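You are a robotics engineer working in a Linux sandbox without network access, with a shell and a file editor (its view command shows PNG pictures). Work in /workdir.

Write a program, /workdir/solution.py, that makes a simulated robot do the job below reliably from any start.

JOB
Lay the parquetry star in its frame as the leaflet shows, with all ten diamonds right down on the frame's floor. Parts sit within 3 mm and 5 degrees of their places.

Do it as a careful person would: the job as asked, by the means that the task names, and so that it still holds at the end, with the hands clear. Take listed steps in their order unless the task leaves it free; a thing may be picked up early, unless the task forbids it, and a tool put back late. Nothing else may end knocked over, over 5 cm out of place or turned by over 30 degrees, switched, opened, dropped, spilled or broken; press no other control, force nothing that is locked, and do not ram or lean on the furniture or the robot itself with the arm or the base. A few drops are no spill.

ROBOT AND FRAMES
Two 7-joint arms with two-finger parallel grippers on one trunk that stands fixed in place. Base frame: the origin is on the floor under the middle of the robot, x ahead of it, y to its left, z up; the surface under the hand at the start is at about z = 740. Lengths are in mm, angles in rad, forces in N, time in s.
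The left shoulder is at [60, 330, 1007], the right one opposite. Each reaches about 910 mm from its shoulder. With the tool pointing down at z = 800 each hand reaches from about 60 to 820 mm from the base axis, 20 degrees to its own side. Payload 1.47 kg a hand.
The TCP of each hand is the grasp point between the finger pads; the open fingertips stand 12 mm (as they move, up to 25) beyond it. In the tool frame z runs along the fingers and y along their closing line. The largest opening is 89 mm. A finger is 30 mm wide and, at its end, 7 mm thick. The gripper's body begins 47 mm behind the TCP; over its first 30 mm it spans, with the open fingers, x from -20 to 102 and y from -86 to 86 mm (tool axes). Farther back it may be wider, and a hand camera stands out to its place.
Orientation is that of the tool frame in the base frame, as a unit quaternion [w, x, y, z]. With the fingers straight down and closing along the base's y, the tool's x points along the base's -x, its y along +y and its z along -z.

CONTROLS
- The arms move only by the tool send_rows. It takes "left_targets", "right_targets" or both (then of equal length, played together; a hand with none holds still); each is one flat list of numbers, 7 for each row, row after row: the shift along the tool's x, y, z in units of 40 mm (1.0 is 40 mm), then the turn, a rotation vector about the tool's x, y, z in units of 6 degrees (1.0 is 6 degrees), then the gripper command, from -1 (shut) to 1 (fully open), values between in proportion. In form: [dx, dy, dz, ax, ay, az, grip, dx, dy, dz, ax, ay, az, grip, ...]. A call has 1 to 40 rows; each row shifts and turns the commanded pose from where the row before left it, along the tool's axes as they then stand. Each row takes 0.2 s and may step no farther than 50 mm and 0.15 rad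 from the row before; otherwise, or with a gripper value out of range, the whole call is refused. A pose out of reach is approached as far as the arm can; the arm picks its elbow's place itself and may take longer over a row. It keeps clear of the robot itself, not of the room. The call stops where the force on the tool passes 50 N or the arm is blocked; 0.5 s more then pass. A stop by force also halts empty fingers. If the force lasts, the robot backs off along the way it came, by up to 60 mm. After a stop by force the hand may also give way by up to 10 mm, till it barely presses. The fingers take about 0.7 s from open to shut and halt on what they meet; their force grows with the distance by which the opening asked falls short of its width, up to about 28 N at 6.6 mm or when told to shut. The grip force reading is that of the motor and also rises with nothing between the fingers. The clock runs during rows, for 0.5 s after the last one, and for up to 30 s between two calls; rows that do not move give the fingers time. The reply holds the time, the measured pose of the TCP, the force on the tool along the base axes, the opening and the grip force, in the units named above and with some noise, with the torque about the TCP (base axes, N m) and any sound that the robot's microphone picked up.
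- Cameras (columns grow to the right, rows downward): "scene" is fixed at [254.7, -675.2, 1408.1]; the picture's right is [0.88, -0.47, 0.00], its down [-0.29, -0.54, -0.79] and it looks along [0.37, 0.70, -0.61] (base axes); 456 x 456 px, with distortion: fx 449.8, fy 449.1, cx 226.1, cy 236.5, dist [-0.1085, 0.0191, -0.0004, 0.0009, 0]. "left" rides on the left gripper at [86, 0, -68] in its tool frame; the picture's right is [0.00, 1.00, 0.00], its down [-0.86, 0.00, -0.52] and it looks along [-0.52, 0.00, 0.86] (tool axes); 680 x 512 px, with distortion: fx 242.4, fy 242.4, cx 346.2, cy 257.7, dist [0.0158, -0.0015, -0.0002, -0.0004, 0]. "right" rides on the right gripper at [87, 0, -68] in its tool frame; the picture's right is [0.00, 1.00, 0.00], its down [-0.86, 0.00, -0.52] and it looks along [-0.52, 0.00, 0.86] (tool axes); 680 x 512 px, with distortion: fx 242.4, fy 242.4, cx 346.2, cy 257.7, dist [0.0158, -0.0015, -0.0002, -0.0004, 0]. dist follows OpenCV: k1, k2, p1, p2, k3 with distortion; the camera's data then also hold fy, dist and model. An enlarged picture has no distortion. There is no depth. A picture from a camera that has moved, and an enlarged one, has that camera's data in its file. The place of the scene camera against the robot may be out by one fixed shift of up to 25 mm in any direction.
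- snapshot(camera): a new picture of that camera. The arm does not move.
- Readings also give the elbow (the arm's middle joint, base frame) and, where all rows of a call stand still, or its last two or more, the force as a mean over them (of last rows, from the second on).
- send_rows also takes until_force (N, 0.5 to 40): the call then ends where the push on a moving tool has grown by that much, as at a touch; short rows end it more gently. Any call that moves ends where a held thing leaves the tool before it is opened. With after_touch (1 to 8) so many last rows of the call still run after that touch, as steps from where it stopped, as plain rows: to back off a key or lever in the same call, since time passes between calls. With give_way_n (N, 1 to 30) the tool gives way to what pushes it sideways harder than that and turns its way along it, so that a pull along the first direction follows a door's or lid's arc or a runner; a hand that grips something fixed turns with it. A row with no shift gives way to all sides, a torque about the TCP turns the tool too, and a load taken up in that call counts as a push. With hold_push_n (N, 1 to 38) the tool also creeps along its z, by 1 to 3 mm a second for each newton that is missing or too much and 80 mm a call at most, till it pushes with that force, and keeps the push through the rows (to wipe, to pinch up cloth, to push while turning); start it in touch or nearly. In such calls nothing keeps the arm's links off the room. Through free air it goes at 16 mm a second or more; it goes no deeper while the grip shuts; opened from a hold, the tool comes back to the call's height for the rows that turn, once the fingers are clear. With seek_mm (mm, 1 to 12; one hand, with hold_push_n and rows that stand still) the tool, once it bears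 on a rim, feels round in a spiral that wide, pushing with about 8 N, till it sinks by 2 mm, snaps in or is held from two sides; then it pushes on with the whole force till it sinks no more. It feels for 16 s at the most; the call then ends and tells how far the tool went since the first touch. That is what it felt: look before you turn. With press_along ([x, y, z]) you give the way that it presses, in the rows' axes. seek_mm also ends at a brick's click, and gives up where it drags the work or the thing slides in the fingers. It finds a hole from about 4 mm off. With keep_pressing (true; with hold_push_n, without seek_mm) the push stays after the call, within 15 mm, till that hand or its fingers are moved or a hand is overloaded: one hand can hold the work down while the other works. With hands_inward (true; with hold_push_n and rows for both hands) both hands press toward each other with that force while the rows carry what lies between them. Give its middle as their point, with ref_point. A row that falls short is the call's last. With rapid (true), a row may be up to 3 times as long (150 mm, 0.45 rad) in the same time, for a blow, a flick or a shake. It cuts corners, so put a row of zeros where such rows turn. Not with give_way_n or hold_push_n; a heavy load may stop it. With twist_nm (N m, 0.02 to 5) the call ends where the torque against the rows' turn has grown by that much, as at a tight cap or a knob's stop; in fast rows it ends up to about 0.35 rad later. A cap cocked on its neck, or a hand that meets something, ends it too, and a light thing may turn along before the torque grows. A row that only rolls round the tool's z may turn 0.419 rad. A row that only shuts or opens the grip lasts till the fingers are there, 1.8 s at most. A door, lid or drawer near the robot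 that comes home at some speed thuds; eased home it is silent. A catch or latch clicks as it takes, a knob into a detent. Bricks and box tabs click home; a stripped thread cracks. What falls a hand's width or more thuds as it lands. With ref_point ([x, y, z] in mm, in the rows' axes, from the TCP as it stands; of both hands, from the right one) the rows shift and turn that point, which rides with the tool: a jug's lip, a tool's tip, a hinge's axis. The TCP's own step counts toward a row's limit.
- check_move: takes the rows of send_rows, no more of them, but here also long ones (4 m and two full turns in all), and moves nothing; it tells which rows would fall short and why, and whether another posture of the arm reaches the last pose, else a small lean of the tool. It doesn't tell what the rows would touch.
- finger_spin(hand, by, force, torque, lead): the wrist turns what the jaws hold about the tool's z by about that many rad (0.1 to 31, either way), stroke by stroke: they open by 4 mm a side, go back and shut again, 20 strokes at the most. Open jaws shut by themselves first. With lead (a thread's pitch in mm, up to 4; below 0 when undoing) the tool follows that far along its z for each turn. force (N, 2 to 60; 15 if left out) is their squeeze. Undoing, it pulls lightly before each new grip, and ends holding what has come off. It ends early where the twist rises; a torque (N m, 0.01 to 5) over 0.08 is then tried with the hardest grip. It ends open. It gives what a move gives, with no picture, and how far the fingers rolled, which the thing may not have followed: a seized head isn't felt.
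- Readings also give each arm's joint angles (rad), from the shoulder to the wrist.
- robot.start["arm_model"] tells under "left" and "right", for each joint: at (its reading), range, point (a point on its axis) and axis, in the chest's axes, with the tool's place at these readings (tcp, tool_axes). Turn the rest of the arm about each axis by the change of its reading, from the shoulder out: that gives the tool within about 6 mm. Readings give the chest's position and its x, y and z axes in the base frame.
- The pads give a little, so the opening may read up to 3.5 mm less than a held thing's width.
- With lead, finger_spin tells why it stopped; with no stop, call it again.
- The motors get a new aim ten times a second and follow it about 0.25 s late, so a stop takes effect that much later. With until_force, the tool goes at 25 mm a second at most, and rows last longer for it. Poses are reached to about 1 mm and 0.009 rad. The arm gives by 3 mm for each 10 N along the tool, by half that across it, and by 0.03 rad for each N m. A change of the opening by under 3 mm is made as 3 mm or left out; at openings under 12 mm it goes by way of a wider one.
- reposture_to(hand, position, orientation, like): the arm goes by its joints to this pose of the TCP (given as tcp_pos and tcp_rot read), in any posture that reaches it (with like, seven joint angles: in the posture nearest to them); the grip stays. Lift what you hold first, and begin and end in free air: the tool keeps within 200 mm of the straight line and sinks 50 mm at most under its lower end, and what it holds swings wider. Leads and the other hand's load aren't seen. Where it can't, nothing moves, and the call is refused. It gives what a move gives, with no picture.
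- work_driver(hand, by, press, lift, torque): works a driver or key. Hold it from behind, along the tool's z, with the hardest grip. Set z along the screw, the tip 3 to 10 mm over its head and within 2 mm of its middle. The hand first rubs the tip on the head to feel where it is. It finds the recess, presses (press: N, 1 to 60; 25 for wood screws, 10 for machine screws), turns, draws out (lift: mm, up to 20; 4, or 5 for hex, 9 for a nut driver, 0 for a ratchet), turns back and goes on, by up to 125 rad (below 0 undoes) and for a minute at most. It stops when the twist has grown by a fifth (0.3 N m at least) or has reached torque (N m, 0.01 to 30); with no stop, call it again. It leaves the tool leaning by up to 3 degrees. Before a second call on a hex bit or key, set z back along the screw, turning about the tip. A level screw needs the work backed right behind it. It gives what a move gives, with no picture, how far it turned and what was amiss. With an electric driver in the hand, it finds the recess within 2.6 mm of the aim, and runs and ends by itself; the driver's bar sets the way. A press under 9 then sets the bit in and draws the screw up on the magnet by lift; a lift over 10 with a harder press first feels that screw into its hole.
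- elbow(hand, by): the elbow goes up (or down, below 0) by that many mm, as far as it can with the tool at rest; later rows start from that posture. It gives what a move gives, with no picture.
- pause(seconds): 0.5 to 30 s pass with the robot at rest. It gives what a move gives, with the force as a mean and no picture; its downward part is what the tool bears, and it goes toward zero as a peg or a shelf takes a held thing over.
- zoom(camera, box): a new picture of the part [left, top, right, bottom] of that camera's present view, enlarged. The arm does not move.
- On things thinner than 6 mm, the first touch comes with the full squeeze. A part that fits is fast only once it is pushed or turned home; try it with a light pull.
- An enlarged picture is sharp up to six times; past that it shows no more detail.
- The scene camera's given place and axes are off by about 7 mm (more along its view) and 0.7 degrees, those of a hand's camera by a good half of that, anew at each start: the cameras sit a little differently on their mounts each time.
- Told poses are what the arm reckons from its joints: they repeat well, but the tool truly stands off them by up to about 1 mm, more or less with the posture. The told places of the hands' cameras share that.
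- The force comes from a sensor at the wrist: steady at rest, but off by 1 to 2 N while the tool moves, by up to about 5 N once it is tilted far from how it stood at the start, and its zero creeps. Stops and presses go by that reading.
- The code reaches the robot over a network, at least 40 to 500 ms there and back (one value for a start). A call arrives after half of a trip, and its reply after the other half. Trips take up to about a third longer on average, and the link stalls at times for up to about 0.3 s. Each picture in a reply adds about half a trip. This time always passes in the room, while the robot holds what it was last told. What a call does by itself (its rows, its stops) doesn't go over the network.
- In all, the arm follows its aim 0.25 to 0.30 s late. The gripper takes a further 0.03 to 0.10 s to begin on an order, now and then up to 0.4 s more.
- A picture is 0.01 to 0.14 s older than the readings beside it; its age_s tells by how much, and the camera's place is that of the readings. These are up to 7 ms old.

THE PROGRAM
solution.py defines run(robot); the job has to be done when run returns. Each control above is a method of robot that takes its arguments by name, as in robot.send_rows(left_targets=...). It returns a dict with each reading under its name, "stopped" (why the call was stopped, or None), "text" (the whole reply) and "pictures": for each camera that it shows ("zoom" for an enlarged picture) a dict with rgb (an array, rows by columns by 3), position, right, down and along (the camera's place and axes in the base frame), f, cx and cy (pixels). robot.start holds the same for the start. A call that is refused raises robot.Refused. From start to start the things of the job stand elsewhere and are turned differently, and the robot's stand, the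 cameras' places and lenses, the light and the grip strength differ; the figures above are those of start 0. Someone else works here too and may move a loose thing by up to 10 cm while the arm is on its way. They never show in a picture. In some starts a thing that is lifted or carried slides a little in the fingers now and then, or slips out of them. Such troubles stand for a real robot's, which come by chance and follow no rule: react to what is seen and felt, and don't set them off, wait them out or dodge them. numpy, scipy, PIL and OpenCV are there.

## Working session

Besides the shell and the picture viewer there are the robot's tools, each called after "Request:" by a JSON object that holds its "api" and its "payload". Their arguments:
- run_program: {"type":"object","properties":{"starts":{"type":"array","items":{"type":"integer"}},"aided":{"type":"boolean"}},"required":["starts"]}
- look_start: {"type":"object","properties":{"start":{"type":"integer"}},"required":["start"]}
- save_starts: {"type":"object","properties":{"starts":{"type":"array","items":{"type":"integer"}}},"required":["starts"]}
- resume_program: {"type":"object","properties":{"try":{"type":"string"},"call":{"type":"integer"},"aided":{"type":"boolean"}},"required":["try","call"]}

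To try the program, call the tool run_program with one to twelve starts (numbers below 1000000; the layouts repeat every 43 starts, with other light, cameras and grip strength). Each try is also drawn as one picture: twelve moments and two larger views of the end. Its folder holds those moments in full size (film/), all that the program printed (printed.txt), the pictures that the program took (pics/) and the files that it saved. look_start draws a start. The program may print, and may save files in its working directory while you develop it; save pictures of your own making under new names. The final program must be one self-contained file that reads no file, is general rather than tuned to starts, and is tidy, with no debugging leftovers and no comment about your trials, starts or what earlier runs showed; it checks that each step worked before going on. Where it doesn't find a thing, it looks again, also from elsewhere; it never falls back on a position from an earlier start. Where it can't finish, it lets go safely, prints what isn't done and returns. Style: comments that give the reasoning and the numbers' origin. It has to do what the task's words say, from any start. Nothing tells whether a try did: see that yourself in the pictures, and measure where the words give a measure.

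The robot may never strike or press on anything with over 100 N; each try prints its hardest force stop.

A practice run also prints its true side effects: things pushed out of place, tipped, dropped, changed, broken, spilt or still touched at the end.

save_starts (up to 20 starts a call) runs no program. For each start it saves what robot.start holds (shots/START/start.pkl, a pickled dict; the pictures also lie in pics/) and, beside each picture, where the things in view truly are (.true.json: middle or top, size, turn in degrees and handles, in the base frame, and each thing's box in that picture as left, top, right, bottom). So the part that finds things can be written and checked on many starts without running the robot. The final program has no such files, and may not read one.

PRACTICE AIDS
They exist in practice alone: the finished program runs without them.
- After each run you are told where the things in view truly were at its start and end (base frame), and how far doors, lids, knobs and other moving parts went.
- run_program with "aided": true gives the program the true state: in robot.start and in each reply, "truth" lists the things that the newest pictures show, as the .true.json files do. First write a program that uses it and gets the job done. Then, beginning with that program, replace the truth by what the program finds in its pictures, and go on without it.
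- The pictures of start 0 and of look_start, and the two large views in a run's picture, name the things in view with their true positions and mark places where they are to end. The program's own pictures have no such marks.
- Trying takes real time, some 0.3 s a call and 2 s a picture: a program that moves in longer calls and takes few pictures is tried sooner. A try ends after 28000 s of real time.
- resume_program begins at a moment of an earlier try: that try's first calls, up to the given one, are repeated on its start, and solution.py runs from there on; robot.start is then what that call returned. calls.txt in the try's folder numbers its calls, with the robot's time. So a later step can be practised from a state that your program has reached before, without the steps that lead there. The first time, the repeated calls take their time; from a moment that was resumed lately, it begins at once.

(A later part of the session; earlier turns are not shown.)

View /tmp/m1.png

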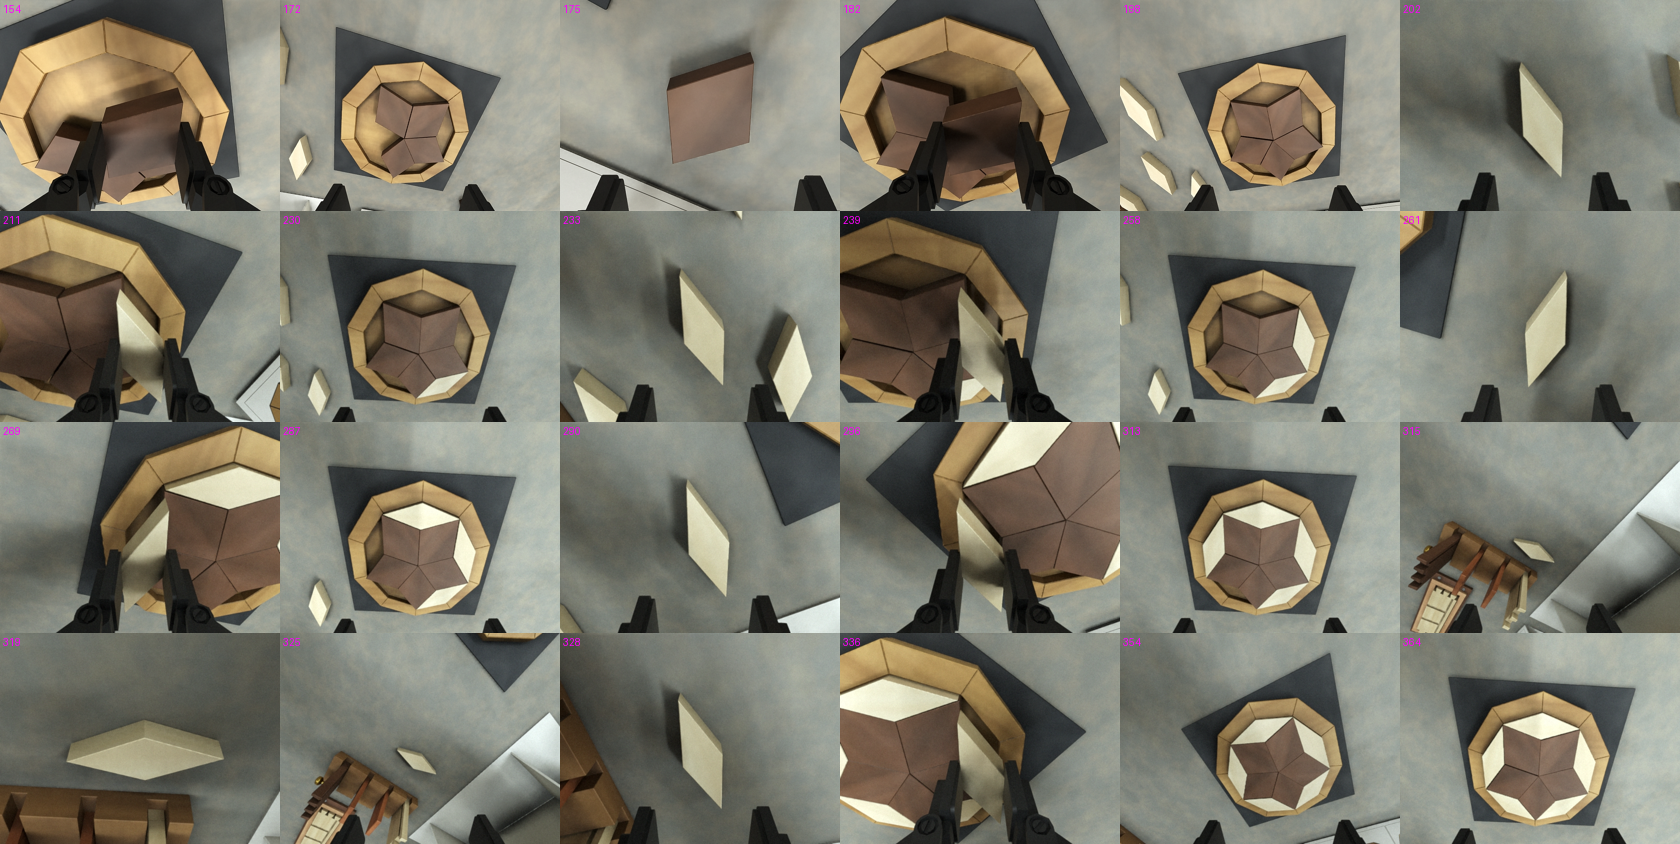

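Request:
{"api": "run_program", "payload": {"starts": [15976,23094,29777,81296,29740,61979,78819,22494,13750,10872,48351]}}

```text
start 15976: the program ran to its end; ended at 506 s after 306 calls; force stops 0; side effects: none; picture: runs/055_start15976/film.png
truly, at the start (base frame, mm): broad diamond middle [508.0, 173.0, 750.0], turned -80.0 degrees; broad diamond middle [494.0, 260.0, 750.0], turned -83.0 degrees; broad diamond middle [617.0, 202.0, 750.0], turned -68.0 degrees; broad diamond middle [725.0, 169.0, 750.0], turned -106.0 degrees; broad diamond middle [639.0, 314.0, 750.0], turned -81.0 degrees; slim diamond middle [514.0, -170.0, 750.0], turned -74.0 degrees; slim diamond middle [411.0, -260.0, 750.0], turned -134.0 degrees; slim diamond middle [577.0, -253.0, 750.0], turned -98.0 degrees; slim diamond middle [654.0, -183.0, 750.0], turned -79.0 degrees; slim diamond middle [703.0, -257.0, 750.0], turned -110.0 degrees; ten-sided frame middle [585.0, 0.0, 752.0], turned -90.0 degrees; drawer front middle [535.0, -415.0, 808.0], turned 0.0 degrees; brass finial middle [488.0, 540.0, 895.0], turned -180.0 degrees; divider middle [595.0, -415.0, 800.0], turned 0.0 degrees; divider middle [645.0, -415.0, 800.0], turned 0.0 degrees; spindle middle [534.0, 540.0, 816.0], turned -180.0 degrees
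truly, at the end (base frame, mm): broad diamond middle [625.0, -1.0, 761.0], turned -90.0 degrees; broad diamond middle [553.0, -24.0, 761.0], turned -54.0 degrees; broad diamond middle [597.0, 38.0, 761.0], turned -18.0 degrees; broad diamond middle [597.0, -39.0, 761.0], turned 18.0 degrees; broad diamond middle [552.0, 24.0, 761.0], turned -126.0 degrees; slim diamond middle [638.0, 39.0, 761.0], turned -144.0 degrees; slim diamond middle [639.0, -39.0, 761.0], turned -36.0 degrees; slim diamond middle [520.0, 0.0, 761.0], turned 0.0 degrees; slim diamond middle [566.0, 62.0, 761.0], turned -72.0 degrees; slim diamond middle [565.0, -62.0, 761.0], turned -108.0 degrees; brass finial middle [488.0, 540.0, 895.0], turned -180.0 degrees; drawer front middle [535.0, -415.0, 808.0], turned 0.0 degrees; spindle middle [534.0, 540.0, 816.0], turned -180.0 degrees; divider middle [595.0, -415.0, 800.0], turned 0.0 degrees; top rail middle [600.0, 540.0, 868.0], turned 180.0 degrees; spindle middle [578.0, 540.0, 816.0], turned 180.0 degrees
The star is laid.

start 23094: the program ran to its end; ended at 546 s after 317 calls; force stops 0; side effects: none; picture: runs/055_start23094/film.png
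truly, at the start (base frame, mm): broad diamond middle [529.0, 231.0, 750.0], turned -75.0 degrees; broad diamond middle [589.0, 370.0, 750.0], turned -84.0 degrees; broad diamond middle [662.0, 280.0, 750.0], turned -68.0 degrees; broad diamond middle [773.0, 217.0, 750.0], turned -97.0 degrees; broad diamond middle [703.0, 381.0, 750.0], turned -63.0 degrees; slim diamond middle [594.0, -123.0, 750.0], turned -95.0 degrees; slim diamond middle [618.0, -267.0, 750.0], turned -76.0 degrees; slim diamond middle [657.0, -181.0, 750.0], turned -87.0 degrees; slim diamond middle [738.0, -112.0, 750.0], turned -104.0 degrees; slim diamond middle [742.0, -236.0, 750.0], turned -98.0 degrees; drawer front middle [585.0, -365.0, 808.0], turned 0.0 degrees; divider middle [645.0, -365.0, 800.0], turned 0.0 degrees; ten-sided frame middle [635.0, 50.0, 752.0], turned -90.0 degrees; divider middle [695.0, -365.0, 800.0], turned 0.0 degrees; slotted block middle [670.0, -365.0, 755.0], turned 0.0 degrees; brass finial middle [538.0, 590.0, 895.0], turned -180.0 degrees
truly, at the end (base frame, mm): broad diamond middle [603.0, 74.0, 761.0], turned -126.0 degrees; broad diamond middle [675.0, 51.0, 761.0], turned -90.0 degrees; broad diamond middle [602.0, 27.0, 761.0], turned -54.0 degrees; broad diamond middle [647.0, 12.0, 761.0], turned 18.0 degrees; broad diamond middle [648.0, 89.0, 761.0], turned -18.0 degrees; slim diamond middle [689.0, 88.0, 761.0], turned -144.0 degrees; slim diamond middle [688.0, 12.0, 761.0], turned -36.0 degrees; slim diamond middle [615.0, 112.0, 761.0], turned -72.0 degrees; slim diamond middle [615.0, -12.0, 761.0], turned -108.0 degrees; slim diamond middle [570.0, 51.0, 761.0], turned -180.0 degrees; drawer front middle [585.0, -365.0, 808.0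], turned 0.0 degrees; brass finial middle [538.0, 590.0, 895.0], turned -180.0 degrees; divider middle [645.0, -365.0, 800.0], turned 0.0 degrees; spindle middle [584.0, 590.0, 816.0], turned -180.0 degrees; divider middle [695.0, -365.0, 800.0], turned 0.0 degrees; top rail middle [650.0, 590.0, 868.0], turned 180.0 degrees
The star is laid.

start 29777: the program ran to its end; ended at 683 s after 326 calls; force stops 0; side effects: none; picture: runs/055_start29777/film.png
truly, at the start (base frame, mm): broad diamond middle [503.0, 132.0, 750.0], turned -74.0 degrees; broad diamond middle [561.0, 279.0, 750.0], turned -92.0 degrees; broad diamond middle [615.0, 139.0, 750.0], turned -96.0 degrees; broad diamond middle [723.0, 134.0, 750.0], turned -96.0 degrees; broad diamond middle [671.0, 277.0, 750.0], turned -99.0 degrees; slim diamond middle [552.0, -213.0, 750.0], turned -93.0 degrees; slim diamond middle [440.0, -300.0, 750.0], turned 55.0 degrees; slim diamond middle [576.0, -327.0, 750.0], turned -97.0 degrees; slim diamond middle [699.0, -244.0, 750.0], turned -98.0 degrees; slim diamond middle [690.0, -364.0, 750.0], turned -80.0 degrees; brass finial middle [488.0, 490.0, 895.0], turned -180.0 degrees; ten-sided frame middle [585.0, -50.0, 752.0], turned -90.0 degrees; drawer front middle [535.0, -465.0, 808.0], turned 0.0 degrees; divider middle [595.0, -465.0, 800.0], turned 0.0 degrees; top rail middle [600.0, 490.0, 868.0], turned 180.0 degrees; spindle middle [534.0, 490.0, 816.0], turned -180.0 degrees
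truly, at the end (base frame, mm): broad diamond middle [625.0, -49.0, 761.0], turned -90.0 degrees; broad diamond middle [597.0, -11.0, 761.0], turned -18.0 degrees; broad diamond middle [552.0, -74.0, 761.0], turned -54.0 degrees; broad diamond middle [597.0, -88.0, 761.0], turned 18.0 degrees; broad diamond middle [553.0, -27.0, 761.0], turned -126.0 degrees; slim diamond middle [565.0, 13.0, 761.0], turned -72.0 degrees; slim diamond middle [639.0, -12.0, 761.0], turned 36.0 degrees; slim diamond middle [565.0, -112.0, 761.0], turned -108.0 degrees; slim diamond middle [520.0, -50.0, 761.0], turned -180.0 degrees; slim diamond middle [638.0, -88.0, 761.0], turned -36.0 degrees; brass finial middle [488.0, 490.0, 895.0], turned -180.0 degrees; spindle middle [534.0, 490.0, 816.0], turned -180.0 degrees; drawer front middle [535.0, -465.0, 808.0], turned 0.0 degrees; top rail middle [600.0, 490.0, 868.0], turned 180.0 degrees; spindle middle [578.0, 490.0, 816.0], turned 180.0 degrees; divider middle [595.0, -465.0, 800.0], turned 0.0 degrees
Trying again: the diamond slipped out of the fingers
The star is laid.

start 81296: the program ran to its end; ended at 793 s after 387 calls; force stops 0; side effects: none; picture: runs/055_start81296/film.png
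truly, at the start (base frame, mm): broad diamond middle [510.0, 183.0, 750.0], turned -82.0 degrees; broad diamond middle [461.0, 285.0, 750.0], turned -63.0 degrees; broad diamond middle [603.0, 265.0, 750.0], turned -84.0 degrees; broad diamond middle [698.0, 182.0, 750.0], turned -98.0 degrees; broad diamond middle [718.0, 274.0, 750.0], turned -92.0 degrees; slim diamond middle [495.0, -182.0, 750.0], turned -60.0 degrees; slim diamond middle [402.0, -266.0, 750.0], turned -98.0 degrees; slim diamond middle [568.0, -279.0, 750.0], turned -69.0 degrees; slim diamond middle [660.0, -195.0, 750.0], turned -114.0 degrees; slim diamond middle [698.0, -316.0, 750.0], turned -89.0 degrees; ten-sided frame middle [585.0, 0.0, 752.0], turned -90.0 degrees; drawer front middle [535.0, -415.0, 808.0], turned 0.0 degrees; divider middle [595.0, -415.0, 800.0], turned 0.0 degrees; divider middle [645.0, -415.0, 800.0], turned 0.0 degrees; brass finial middle [488.0, 540.0, 895.0], turned -180.0 degrees; slotted block middle [620.0, -415.0, 755.0], turned 0.0 degrees
truly, at the end (base frame, mm): broad diamond middle [625.0, 1.0, 761.0], turned -90.0 degrees; broad diamond middle [597.0, 39.0, 761.0], turned -18.0 degrees; broad diamond middle [551.0, -23.0, 761.0], turned -54.0 degrees; broad diamond middle [552.0, 24.0, 761.0], turned -126.0 degrees; broad diamond middle [596.0, -38.0, 761.0], turned 18.0 degrees; slim diamond middle [638.0, 38.0, 761.0], turned 36.0 degrees; slim diamond middle [565.0, 62.0, 761.0], turned -72.0 degrees; slim diamond middle [519.0, 0.0, 761.0], turned 0.0 degrees; slim diamond middle [564.0, -62.0, 761.0], turned -108.0 degrees; slim diamond middle [637.0, -37.0, 761.0], turned 144.0 degrees; brass finial middle [488.0, 540.0, 895.0],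 turned -180.0 degrees; drawer front middle [535.0, -415.0, 808.0], turned 0.0 degrees; spindle middle [534.0, 540.0, 816.0], turned -180.0 degrees; divider middle [595.0, -415.0, 800.0], turned 0.0 degrees; top rail middle [600.0, 540.0, 868.0], turned 180.0 degrees; spindle middle [578.0, 540.0, 816.0], turned 180.0 degrees
Trying again: the diamond slipped out of the fingers
Trying again: the right arm did not get where it was sent (out of reach)
Trying again: the diamond does not go into its place
The star is laid.

start 29740: the program ran to its end; ended at 620 s after 306 calls; force stops 0; side effects: none; picture: runs/055_start29740/film.png
truly, at the start (base frame, mm): broad diamond middle [488.0, 228.0, 750.0], turned -93.0 degrees; broad diamond middle [573.0, 372.0, 750.0], turned -118.0 degrees; broad diamond middle [650.0, 228.0, 750.0], turned -85.0 degrees; broad diamond middle [755.0, 218.0, 750.0], turned -96.0 degrees; broad diamond middle [686.0, 379.0, 750.0], turned -96.0 degrees; slim diamond middle [525.0, -125.0, 750.0], turned -80.0 degrees; slim diamond middle [553.0, -219.0, 750.0], turned -78.0 degrees; slim diamond middle [643.0, -139.0, 750.0], turned -112.0 degrees; slim diamond middle [761.0, -162.0, 750.0], turned -96.0 degrees; slim diamond middle [670.0, -250.0, 750.0], turned -97.0 degrees; drawer front middle [585.0, -365.0, 808.0], turned 0.0 degrees; divider middle [645.0, -365.0, 800.0], turned 0.0 degrees; divider middle [695.0, -365.0, 800.0], turned 0.0 degrees; ten-sided frame middle [635.0, 50.0, 752.0], turned -90.0 degrees; slotted block middle [670.0, -365.0, 755.0], turned 0.0 degrees; brass finial middle [538.0, 590.0, 895.0], turned -180.0 degrees
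truly, at the end (base frame, mm): broad diamond middle [602.0, 27.0, 761.0], turned 126.0 degrees; broad diamond middle [603.0, 74.0, 761.0], turned -126.0 degrees; broad diamond middle [675.0, 51.0, 761.0], turned -90.0 degrees; broad diamond middle [647.0, 13.0, 761.0], turned 18.0 degrees; broad diamond middle [647.0, 89.0, 761.0], turned -18.0 degrees; slim diamond middle [688.0, 88.0, 761.0], turned -144.0 degrees; slim diamond middle [615.0, 113.0, 761.0], turned -72.0 degrees; slim diamond middle [570.0, 50.0, 761.0], turned -180.0 degrees; slim diamond middle [688.0, 12.0, 761.0], turned -35.0 degrees; slim diamond middle [615.0, -11.0, 761.0], turned -108.0 degrees; drawer front middle [585.0, -365.0, 808.0], turned 0.0 degrees; brass finial middle [538.0, 590.0, 895.0], turned -180.0 degrees; divider middle [645.0, -365.0, 800.0], turned 0.0 degrees; spindle middle [584.0, 590.0, 816.0], turned -180.0 degrees; divider middle [695.0, -365.0, 800.0], turned 0.0 degrees; slotted block middle [670.0, -365.0, 755.0], turned 0.0 degrees
The star is laid.

start 61979: the program ran to its end; ended at 640 s after 353 calls; force stops 0; side effects: none; picture: runs/055_start61979/film.png
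truly, at the start (base frame, mm): broad diamond middle [578.0, 268.0, 750.0], turned -77.0 degrees; broad diamond middle [570.0, 387.0, 750.0], turned -90.0 degrees; broad diamond middle [668.0, 362.0, 750.0], turned -90.0 degrees; broad diamond middle [752.0, 271.0, 750.0], turned -105.0 degrees; broad diamond middle [770.0, 375.0, 750.0], turned -83.0 degrees; slim diamond middle [616.0, -81.0, 750.0], turned -85.0 degrees; slim diamond middle [640.0, -214.0, 750.0], turned -99.0 degrees; slim diamond middle [662.0, -147.0, 750.0], turned -76.0 degrees; slim diamond middle [734.0, -56.0, 750.0], turned -85.0 degrees; slim diamond middle [770.0, -158.0, 750.0], turned -81.0 degrees; drawer front middle [585.0, -315.0, 808.0], turned 0.0 degrees; ten-sided frame middle [635.0, 100.0, 752.0], turned -90.0 degrees; brass finial middle [538.0, 640.0, 895.0], turned -180.0 degrees
truly, at the end (base frame, mm): broad diamond middle [648.0, 139.0, 761.0], turned -18.0 degrees; broad diamond middle [675.0, 101.0, 761.0], turned -90.0 degrees; broad diamond middle [603.0, 124.0, 761.0], turned -126.0 degrees; broad diamond middle [602.0, 77.0, 761.0], turned -54.0 degrees; broad diamond middle [647.0, 62.0, 761.0], turned 18.0 degrees; slim diamond middle [689.0, 138.0, 761.0], turned -144.0 degrees; slim diamond middle [688.0, 62.0, 761.0], turned 143.0 degrees; slim diamond middle [615.0, 162.0, 761.0], turned -72.0 degrees; slim diamond middle [570.0, 101.0, 761.0], turned 180.0 degrees; slim diamond middle [616.0, 38.0, 761.0], turned -108.0 degrees; drawer front middle [585.0, -315.0, 808.0], turned 0.0 degrees; brass finial middle [538.0, 640.0, 895.0], turned -180.0 degrees; divider middle [645.0, -315.0, 800.0], turned 0.0 degrees; divider middle [695.0, -315.0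, 800.0], turned 0.0 degrees; slotted block middle [670.0, -315.0, 755.0], turned 0.0 degrees; lower drawer side middle [620.0, -530.0, 755.0], turned -90.0 degrees
The star is laid.

start 78819: the program ran to its end; ended at 618 s after 332 calls; force stops 0; side effects: none; picture: runs/055_start78819/film.png
truly, at the start (base frame, mm): broad diamond middle [572.0, 134.0, 750.0], turned -81.0 degrees; broad diamond middle [592.0, 276.0, 750.0], turned -98.0 degrees; broad diamond middle [674.0, 171.0, 750.0], turned -87.0 degrees; broad diamond middle [770.0, 130.0, 750.0], turned -99.0 degrees; broad diamond middle [732.0, 287.0, 750.0], turned -86.0 degrees; slim diamond middle [489.0, -195.0, 750.0], turned -101.0 degrees; slim diamond middle [549.0, -254.0, 750.0], turned -88.0 degrees; slim diamond middle [602.0, -327.0, 750.0], turned -67.0 degrees; slim diamond middle [707.0, -243.0, 750.0], turned -83.0 degrees; slim diamond middle [750.0, -364.0, 750.0], turned -75.0 degrees; brass finial middle [538.0, 490.0, 895.0], turned -180.0 degrees; drawer front middle [585.0, -465.0, 808.0], turned 0.0 degrees; divider middle [645.0, -465.0, 800.0], turned 0.0 degrees; ten-sided frame middle [635.0, -50.0, 752.0], turned -90.0 degrees; spindle middle [584.0, 490.0, 816.0], turned -180.0 degrees; top rail middle [650.0, 490.0, 868.0], turned 180.0 degrees
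truly, at the end (base frame, mm): broad diamond middle [602.0, -73.0, 761.0], turned -54.0 degrees; broad diamond middle [602.0, -26.0, 761.0], turned -126.0 degrees; broad diamond middle [675.0, -49.0, 761.0], turned -90.0 degrees; broad diamond middle [647.0, -88.0, 761.0], turned 18.0 degrees; broad diamond middle [647.0, -11.0, 761.0], turned -18.0 degrees; slim diamond middle [615.0, -112.0, 761.0], turned -108.0 degrees; slim diamond middle [689.0, -12.0, 761.0], turned -144.0 degrees; slim diamond middle [570.0, -50.0, 761.0], turned 0.0 degrees; slim diamond middle [615.0, 13.0, 761.0], turned -72.0 degrees; slim diamond middle [688.0, -88.0, 761.0], turned -36.0 degrees; brass finial middle [538.0, 490.0, 895.0], turned -180.0 degrees; spindle middle [584.0, 490.0, 816.0], turned -180.0 degrees; drawer front middle [585.0, -465.0, 808.0], turned 0.0 degrees; top rail middle [650.0, 490.0, 868.0], turned 180.0 degrees; spindle middle [628.0, 490.0, 816.0], turned 180.0 degrees; divider middle [645.0, -465.0, 800.0], turned 0.0 degrees
Trying again: the fingers did not close on the sides of the diamond
The star is laid.

start 22494: the program ran to its end; ended at 564 s after 337 calls; force stops 0; side effects: none; picture: runs/055_start22494/film.png
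truly, at the start (base frame, mm): broad diamond middle [510.0, 183.0, 750.0], turned -89.0 degrees; broad diamond middle [492.0, 294.0, 750.0], turned -99.0 degrees; broad diamond middle [620.0, 223.0, 750.0], turned -90.0 degrees; broad diamond middle [720.0, 180.0, 750.0], turned -99.0 degrees; broad diamond middle [720.0, 268.0, 750.0], turned -89.0 degrees; slim diamond middle [469.0, -157.0, 750.0], turned -92.0 degrees; slim diamond middle [437.0, -321.0, 750.0], turned -43.0 degrees; slim diamond middle [654.0, -232.0, 750.0], turned -89.0 degrees; slim diamond middle [691.0, -149.0, 750.0], turned -87.0 degrees; slim diamond middle [677.0, -287.0, 750.0], turned 100.0 degrees; brass finial middle [488.0, 540.0, 895.0], turned -180.0 degrees; drawer front middle [535.0, -415.0, 808.0], turned 0.0 degrees; top rail middle [600.0, 540.0, 868.0], turned 180.0 degrees; spindle middle [534.0, 540.0, 816.0], turned -180.0 degrees; spindle middle [578.0, 540.0, 816.0], turned 180.0 degrees; divider middle [595.0, -415.0, 800.0], turned 0.0 degrees
truly, at the end (base frame, mm): broad diamond middle [626.0, 0.0, 761.0], turned -90.0 degrees; broad diamond middle [553.0, 24.0, 761.0], turned -126.0 degrees; broad diamond middle [598.0, 38.0, 761.0], turned -18.0 degrees; broad diamond middle [552.0, -23.0, 761.0], turned -54.0 degrees; broad diamond middle [597.0, -38.0, 761.0], turned 18.0 degrees; slim diamond middle [639.0, 39.0, 761.0], turned -144.0 degrees; slim diamond middle [520.0, 0.0, 761.0], turned 0.0 degrees; slim diamond middle [565.0, -62.0, 761.0], turned -108.0 degrees; slim diamond middle [566.0, 62.0, 761.0], turned -72.0 degrees; slim diamond middle [639.0, -38.0, 761.0], turned 144.0 degrees; brass finial middle [488.0, 540.0, 895.0], turned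 -180.0 degrees; drawer front middle [535.0, -415.0, 808.0], turned 0.0 degrees; spindle middle [534.0, 540.0, 816.0], turned -180.0 degrees; divider middle [595.0, -415.0, 800.0], turned 0.0 degrees; top rail middle [600.0, 540.0, 868.0], turned 180.0 degrees; spindle middle [578.0, 540.0, 816.0], turned 180.0 degrees
Trying again: the fingers did not close on the sides of the diamond
The star is laid.

start 13750: the program ran to its end; ended at 620 s after 316 calls; force stops 0; side effects: none; picture: runs/055_start13750/film.png
truly, at the start (base frame, mm): broad diamond middle [523.0, 90.0, 750.0], turned -91.0 degrees; broad diamond middle [600.0, 227.0, 750.0], turned -86.0 degrees; broad diamond middle [626.0, 140.0, 750.0], turned -91.0 degrees; broad diamond middle [728.0, 80.0, 750.0], turned -108.0 degrees; broad diamond middle [725.0, 168.0, 750.0], turned -90.0 degrees; slim diamond middle [397.0, -157.0, 750.0], turned -77.0 degrees; slim diamond middle [508.0, -405.0, 750.0], turned -122.0 degrees; slim diamond middle [600.0, -318.0, 750.0], turned -76.0 degrees; slim diamond middle [715.0, -272.0, 750.0], turned -103.0 degrees; slim diamond middle [705.0, -364.0, 750.0], turned 153.0 degrees; ten-sided frame middle [585.0, -100.0, 752.0], turned -90.0 degrees; drawer front middle [535.0, -515.0, 808.0], turned 0.0 degrees; brass finial middle [488.0, 440.0, 895.0], turned -180.0 degrees; divider middle [595.0, -515.0, 800.0], turned 0.0 degrees
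truly, at the end (base frame, mm): broad diamond middle [625.0, -100.0, 761.0], turned -90.0 degrees; broad diamond middle [553.0, -76.0, 761.0], turned -126.0 degrees; broad diamond middle [597.0, -62.0, 761.0], turned -18.0 degrees; broad diamond middle [552.0, -124.0, 761.0], turned -54.0 degrees; broad diamond middle [597.0, -138.0, 761.0], turned 18.0 degrees; slim diamond middle [520.0, -100.0, 761.0], turned 0.0 degrees; slim diamond middle [638.0, -62.0, 761.0], turned -143.0 degrees; slim diamond middle [565.0, -38.0, 761.0], turned -72.0 degrees; slim diamond middle [638.0, -138.0, 761.0], turned 144.0 degrees; slim diamond middle [565.0, -162.0, 761.0], turned 72.0 degrees; brass finial middle [488.0, 440.0, 895.0], turned -180.0 degrees; spindle middle [534.0, 440.0, 816.0], turned -180.0 degrees; top rail middle [600.0, 440.0, 868.0], turned 180.0 degrees; spindle middle [578.0, 440.0, 816.0], turned 180.0 degrees; drawer front middle [535.0, -515.0, 808.0], turned 0.0 degrees; spindle middle [622.0, 440.0, 816.0], turned 180.0 degrees
The star is laid.

start 10872: the program ran to its end; ended at 599 s after 338 calls; force stops 0; side effects: none; picture: runs/055_start10872/film.png
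truly, at the start (base frame, mm): broad diamond middle [536.0, 220.0, 750.0], turned -76.0 degrees; broad diamond middle [660.0, 374.0, 750.0], turned -84.0 degrees; broad diamond middle [662.0, 268.0, 750.0], turned -82.0 degrees; broad diamond middle [762.0, 232.0, 750.0], turned -89.0 degrees; broad diamond middle [777.0, 310.0, 750.0], turned -91.0 degrees; slim diamond middle [621.0, -113.0, 750.0], turned -72.0 degrees; slim diamond middle [489.0, -116.0, 750.0], turned -90.0 degrees; slim diamond middle [567.0, -216.0, 750.0], turned -118.0 degrees; slim diamond middle [746.0, -132.0, 750.0], turned -65.0 degrees; slim diamond middle [695.0, -247.0, 750.0], turned -65.0 degrees; brass finial middle [538.0, 590.0, 895.0], turned -180.0 degrees; top rail middle [650.0, 590.0, 868.0], turned 180.0 degrees; ten-sided frame middle [635.0, 50.0, 752.0], turned -90.0 degrees; spindle middle [584.0, 590.0, 816.0], turned -180.0 degrees; spindle middle [628.0, 590.0, 816.0], turned 180.0 degrees; spindle middle [672.0, 590.0, 816.0], turned 180.0 degrees
truly, at the end (base frame, mm): broad diamond middle [648.0, 89.0, 761.0], turned -18.0 degrees; broad diamond middle [602.0, 74.0, 761.0], turned -126.0 degrees; broad diamond middle [676.0, 51.0, 761.0], turned -90.0 degrees; broad diamond middle [602.0, 27.0, 761.0], turned -54.0 degrees; broad diamond middle [648.0, 11.0, 761.0], turned 18.0 degrees; slim diamond middle [615.0, 113.0, 761.0], turned -72.0 degrees; slim diamond middle [689.0, 89.0, 761.0], turned -144.0 degrees; slim diamond middle [569.0, 50.0, 761.0], turned 180.0 degrees; slim diamond middle [688.0, 11.0, 761.0], turned -36.0 degrees; slim diamond middle [615.0, -12.0, 761.0], turned -108.0 degrees; drawer front middle [585.0, -365.0, 808.0],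 turned 0.0 degrees; brass finial middle [538.0, 590.0, 895.0], turned -180.0 degrees; divider middle [645.0, -365.0, 800.0], turned 0.0 degrees; spindle middle [584.0, 590.0, 816.0], turned -180.0 degrees; divider middle [695.0, -365.0, 800.0], turned 0.0 degrees; top rail middle [650.0, 590.0, 868.0], turned 180.0 degrees
The star is laid.

start 48351: the program ran to its end; ended at 655 s after 339 calls; force stops 0; side effects: none; picture: runs/055_start48351/film.png
truly, at the start (base frame, mm): broad diamond middle [499.0, 140.0, 750.0], turned -91.0 degrees; broad diamond middle [541.0, 260.0, 750.0], turned -116.0 degrees; broad diamond middle [613.0, 134.0, 750.0], turned -91.0 degrees; broad diamond middle [746.0, 135.0, 750.0], turned -88.0 degrees; broad diamond middle [720.0, 274.0, 750.0], turned -97.0 degrees; slim diamond middle [611.0, -228.0, 750.0], turned -97.0 degrees; slim diamond middle [499.0, -310.0, 750.0], turned -112.0 degrees; slim diamond middle [632.0, -309.0, 750.0], turned -89.0 degrees; slim diamond middle [757.0, -264.0, 750.0], turned -94.0 degrees; slim diamond middle [709.0, -382.0, 750.0], turned -82.0 degrees; brass finial middle [538.0, 490.0, 895.0], turned -180.0 degrees; spindle middle [584.0, 490.0, 816.0], turned -180.0 degrees; top rail middle [650.0, 490.0, 868.0], turned 180.0 degrees; spindle middle [628.0, 490.0, 816.0], turned 180.0 degrees; ten-sided frame middle [635.0, -50.0, 752.0], turned -90.0 degrees; spindle middle [672.0, 490.0, 816.0], turned 180.0 degrees
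truly, at the end (base frame, mm): broad diamond middle [676.0, -50.0, 761.0], turned -90.0 degrees; broad diamond middle [603.0, -26.0, 761.0], turned -126.0 degrees; broad diamond middle [648.0, -12.0, 761.0], turned -18.0 degrees; broad diamond middle [648.0, -88.0, 761.0], turned -162.0 degrees; broad diamond middle [603.0, -73.0, 761.0], turned -54.0 degrees; slim diamond middle [570.0, -50.0, 761.0], turned -180.0 degrees; slim diamond middle [689.0, -12.0, 761.0], turned -144.0 degrees; slim diamond middle [615.0, 12.0, 761.0], turned -73.0 degrees; slim diamond middle [615.0, -111.0, 761.0], turned -108.0 degrees; slim diamond middle [688.0, -89.0, 761.0], turned -36.0 degrees; brass finial middle [538.0, 490.0, 895.0], turned -180.0 degrees; spindle middle [584.0, 490.0, 816.0], turned -180.0 degrees; drawer front middle [585.0, -465.0, 808.0], turned 0.0 degrees; top rail middle [650.0, 490.0, 868.0], turned 180.0 degrees; spindle middle [628.0, 490.0, 816.0], turned 180.0 degrees; divider middle [645.0, -465.0, 800.0], turned 0.0 degrees
Trying again: the diamond slipped out of the fingers
The star is laid.
```

```bash
cd /workdir && md5sum solution.py final_candidate.py && wc -l solution.py && ls runs | tail -15
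```

```text
6b3aac2a6ec491b751a69f0ab40b5294  solution.py
6b3aac2a6ec491b751a69f0ab40b5294  final_candidate.py
1653 solution.py
054_start66270
054_start82427
054_start91297
054_start98781
055_start10872
055_start13750
055_start15976
055_start22494
055_start23094
055_start29740
055_start29777
055_start48351
055_start61979
055_start78819
055_start81296
```

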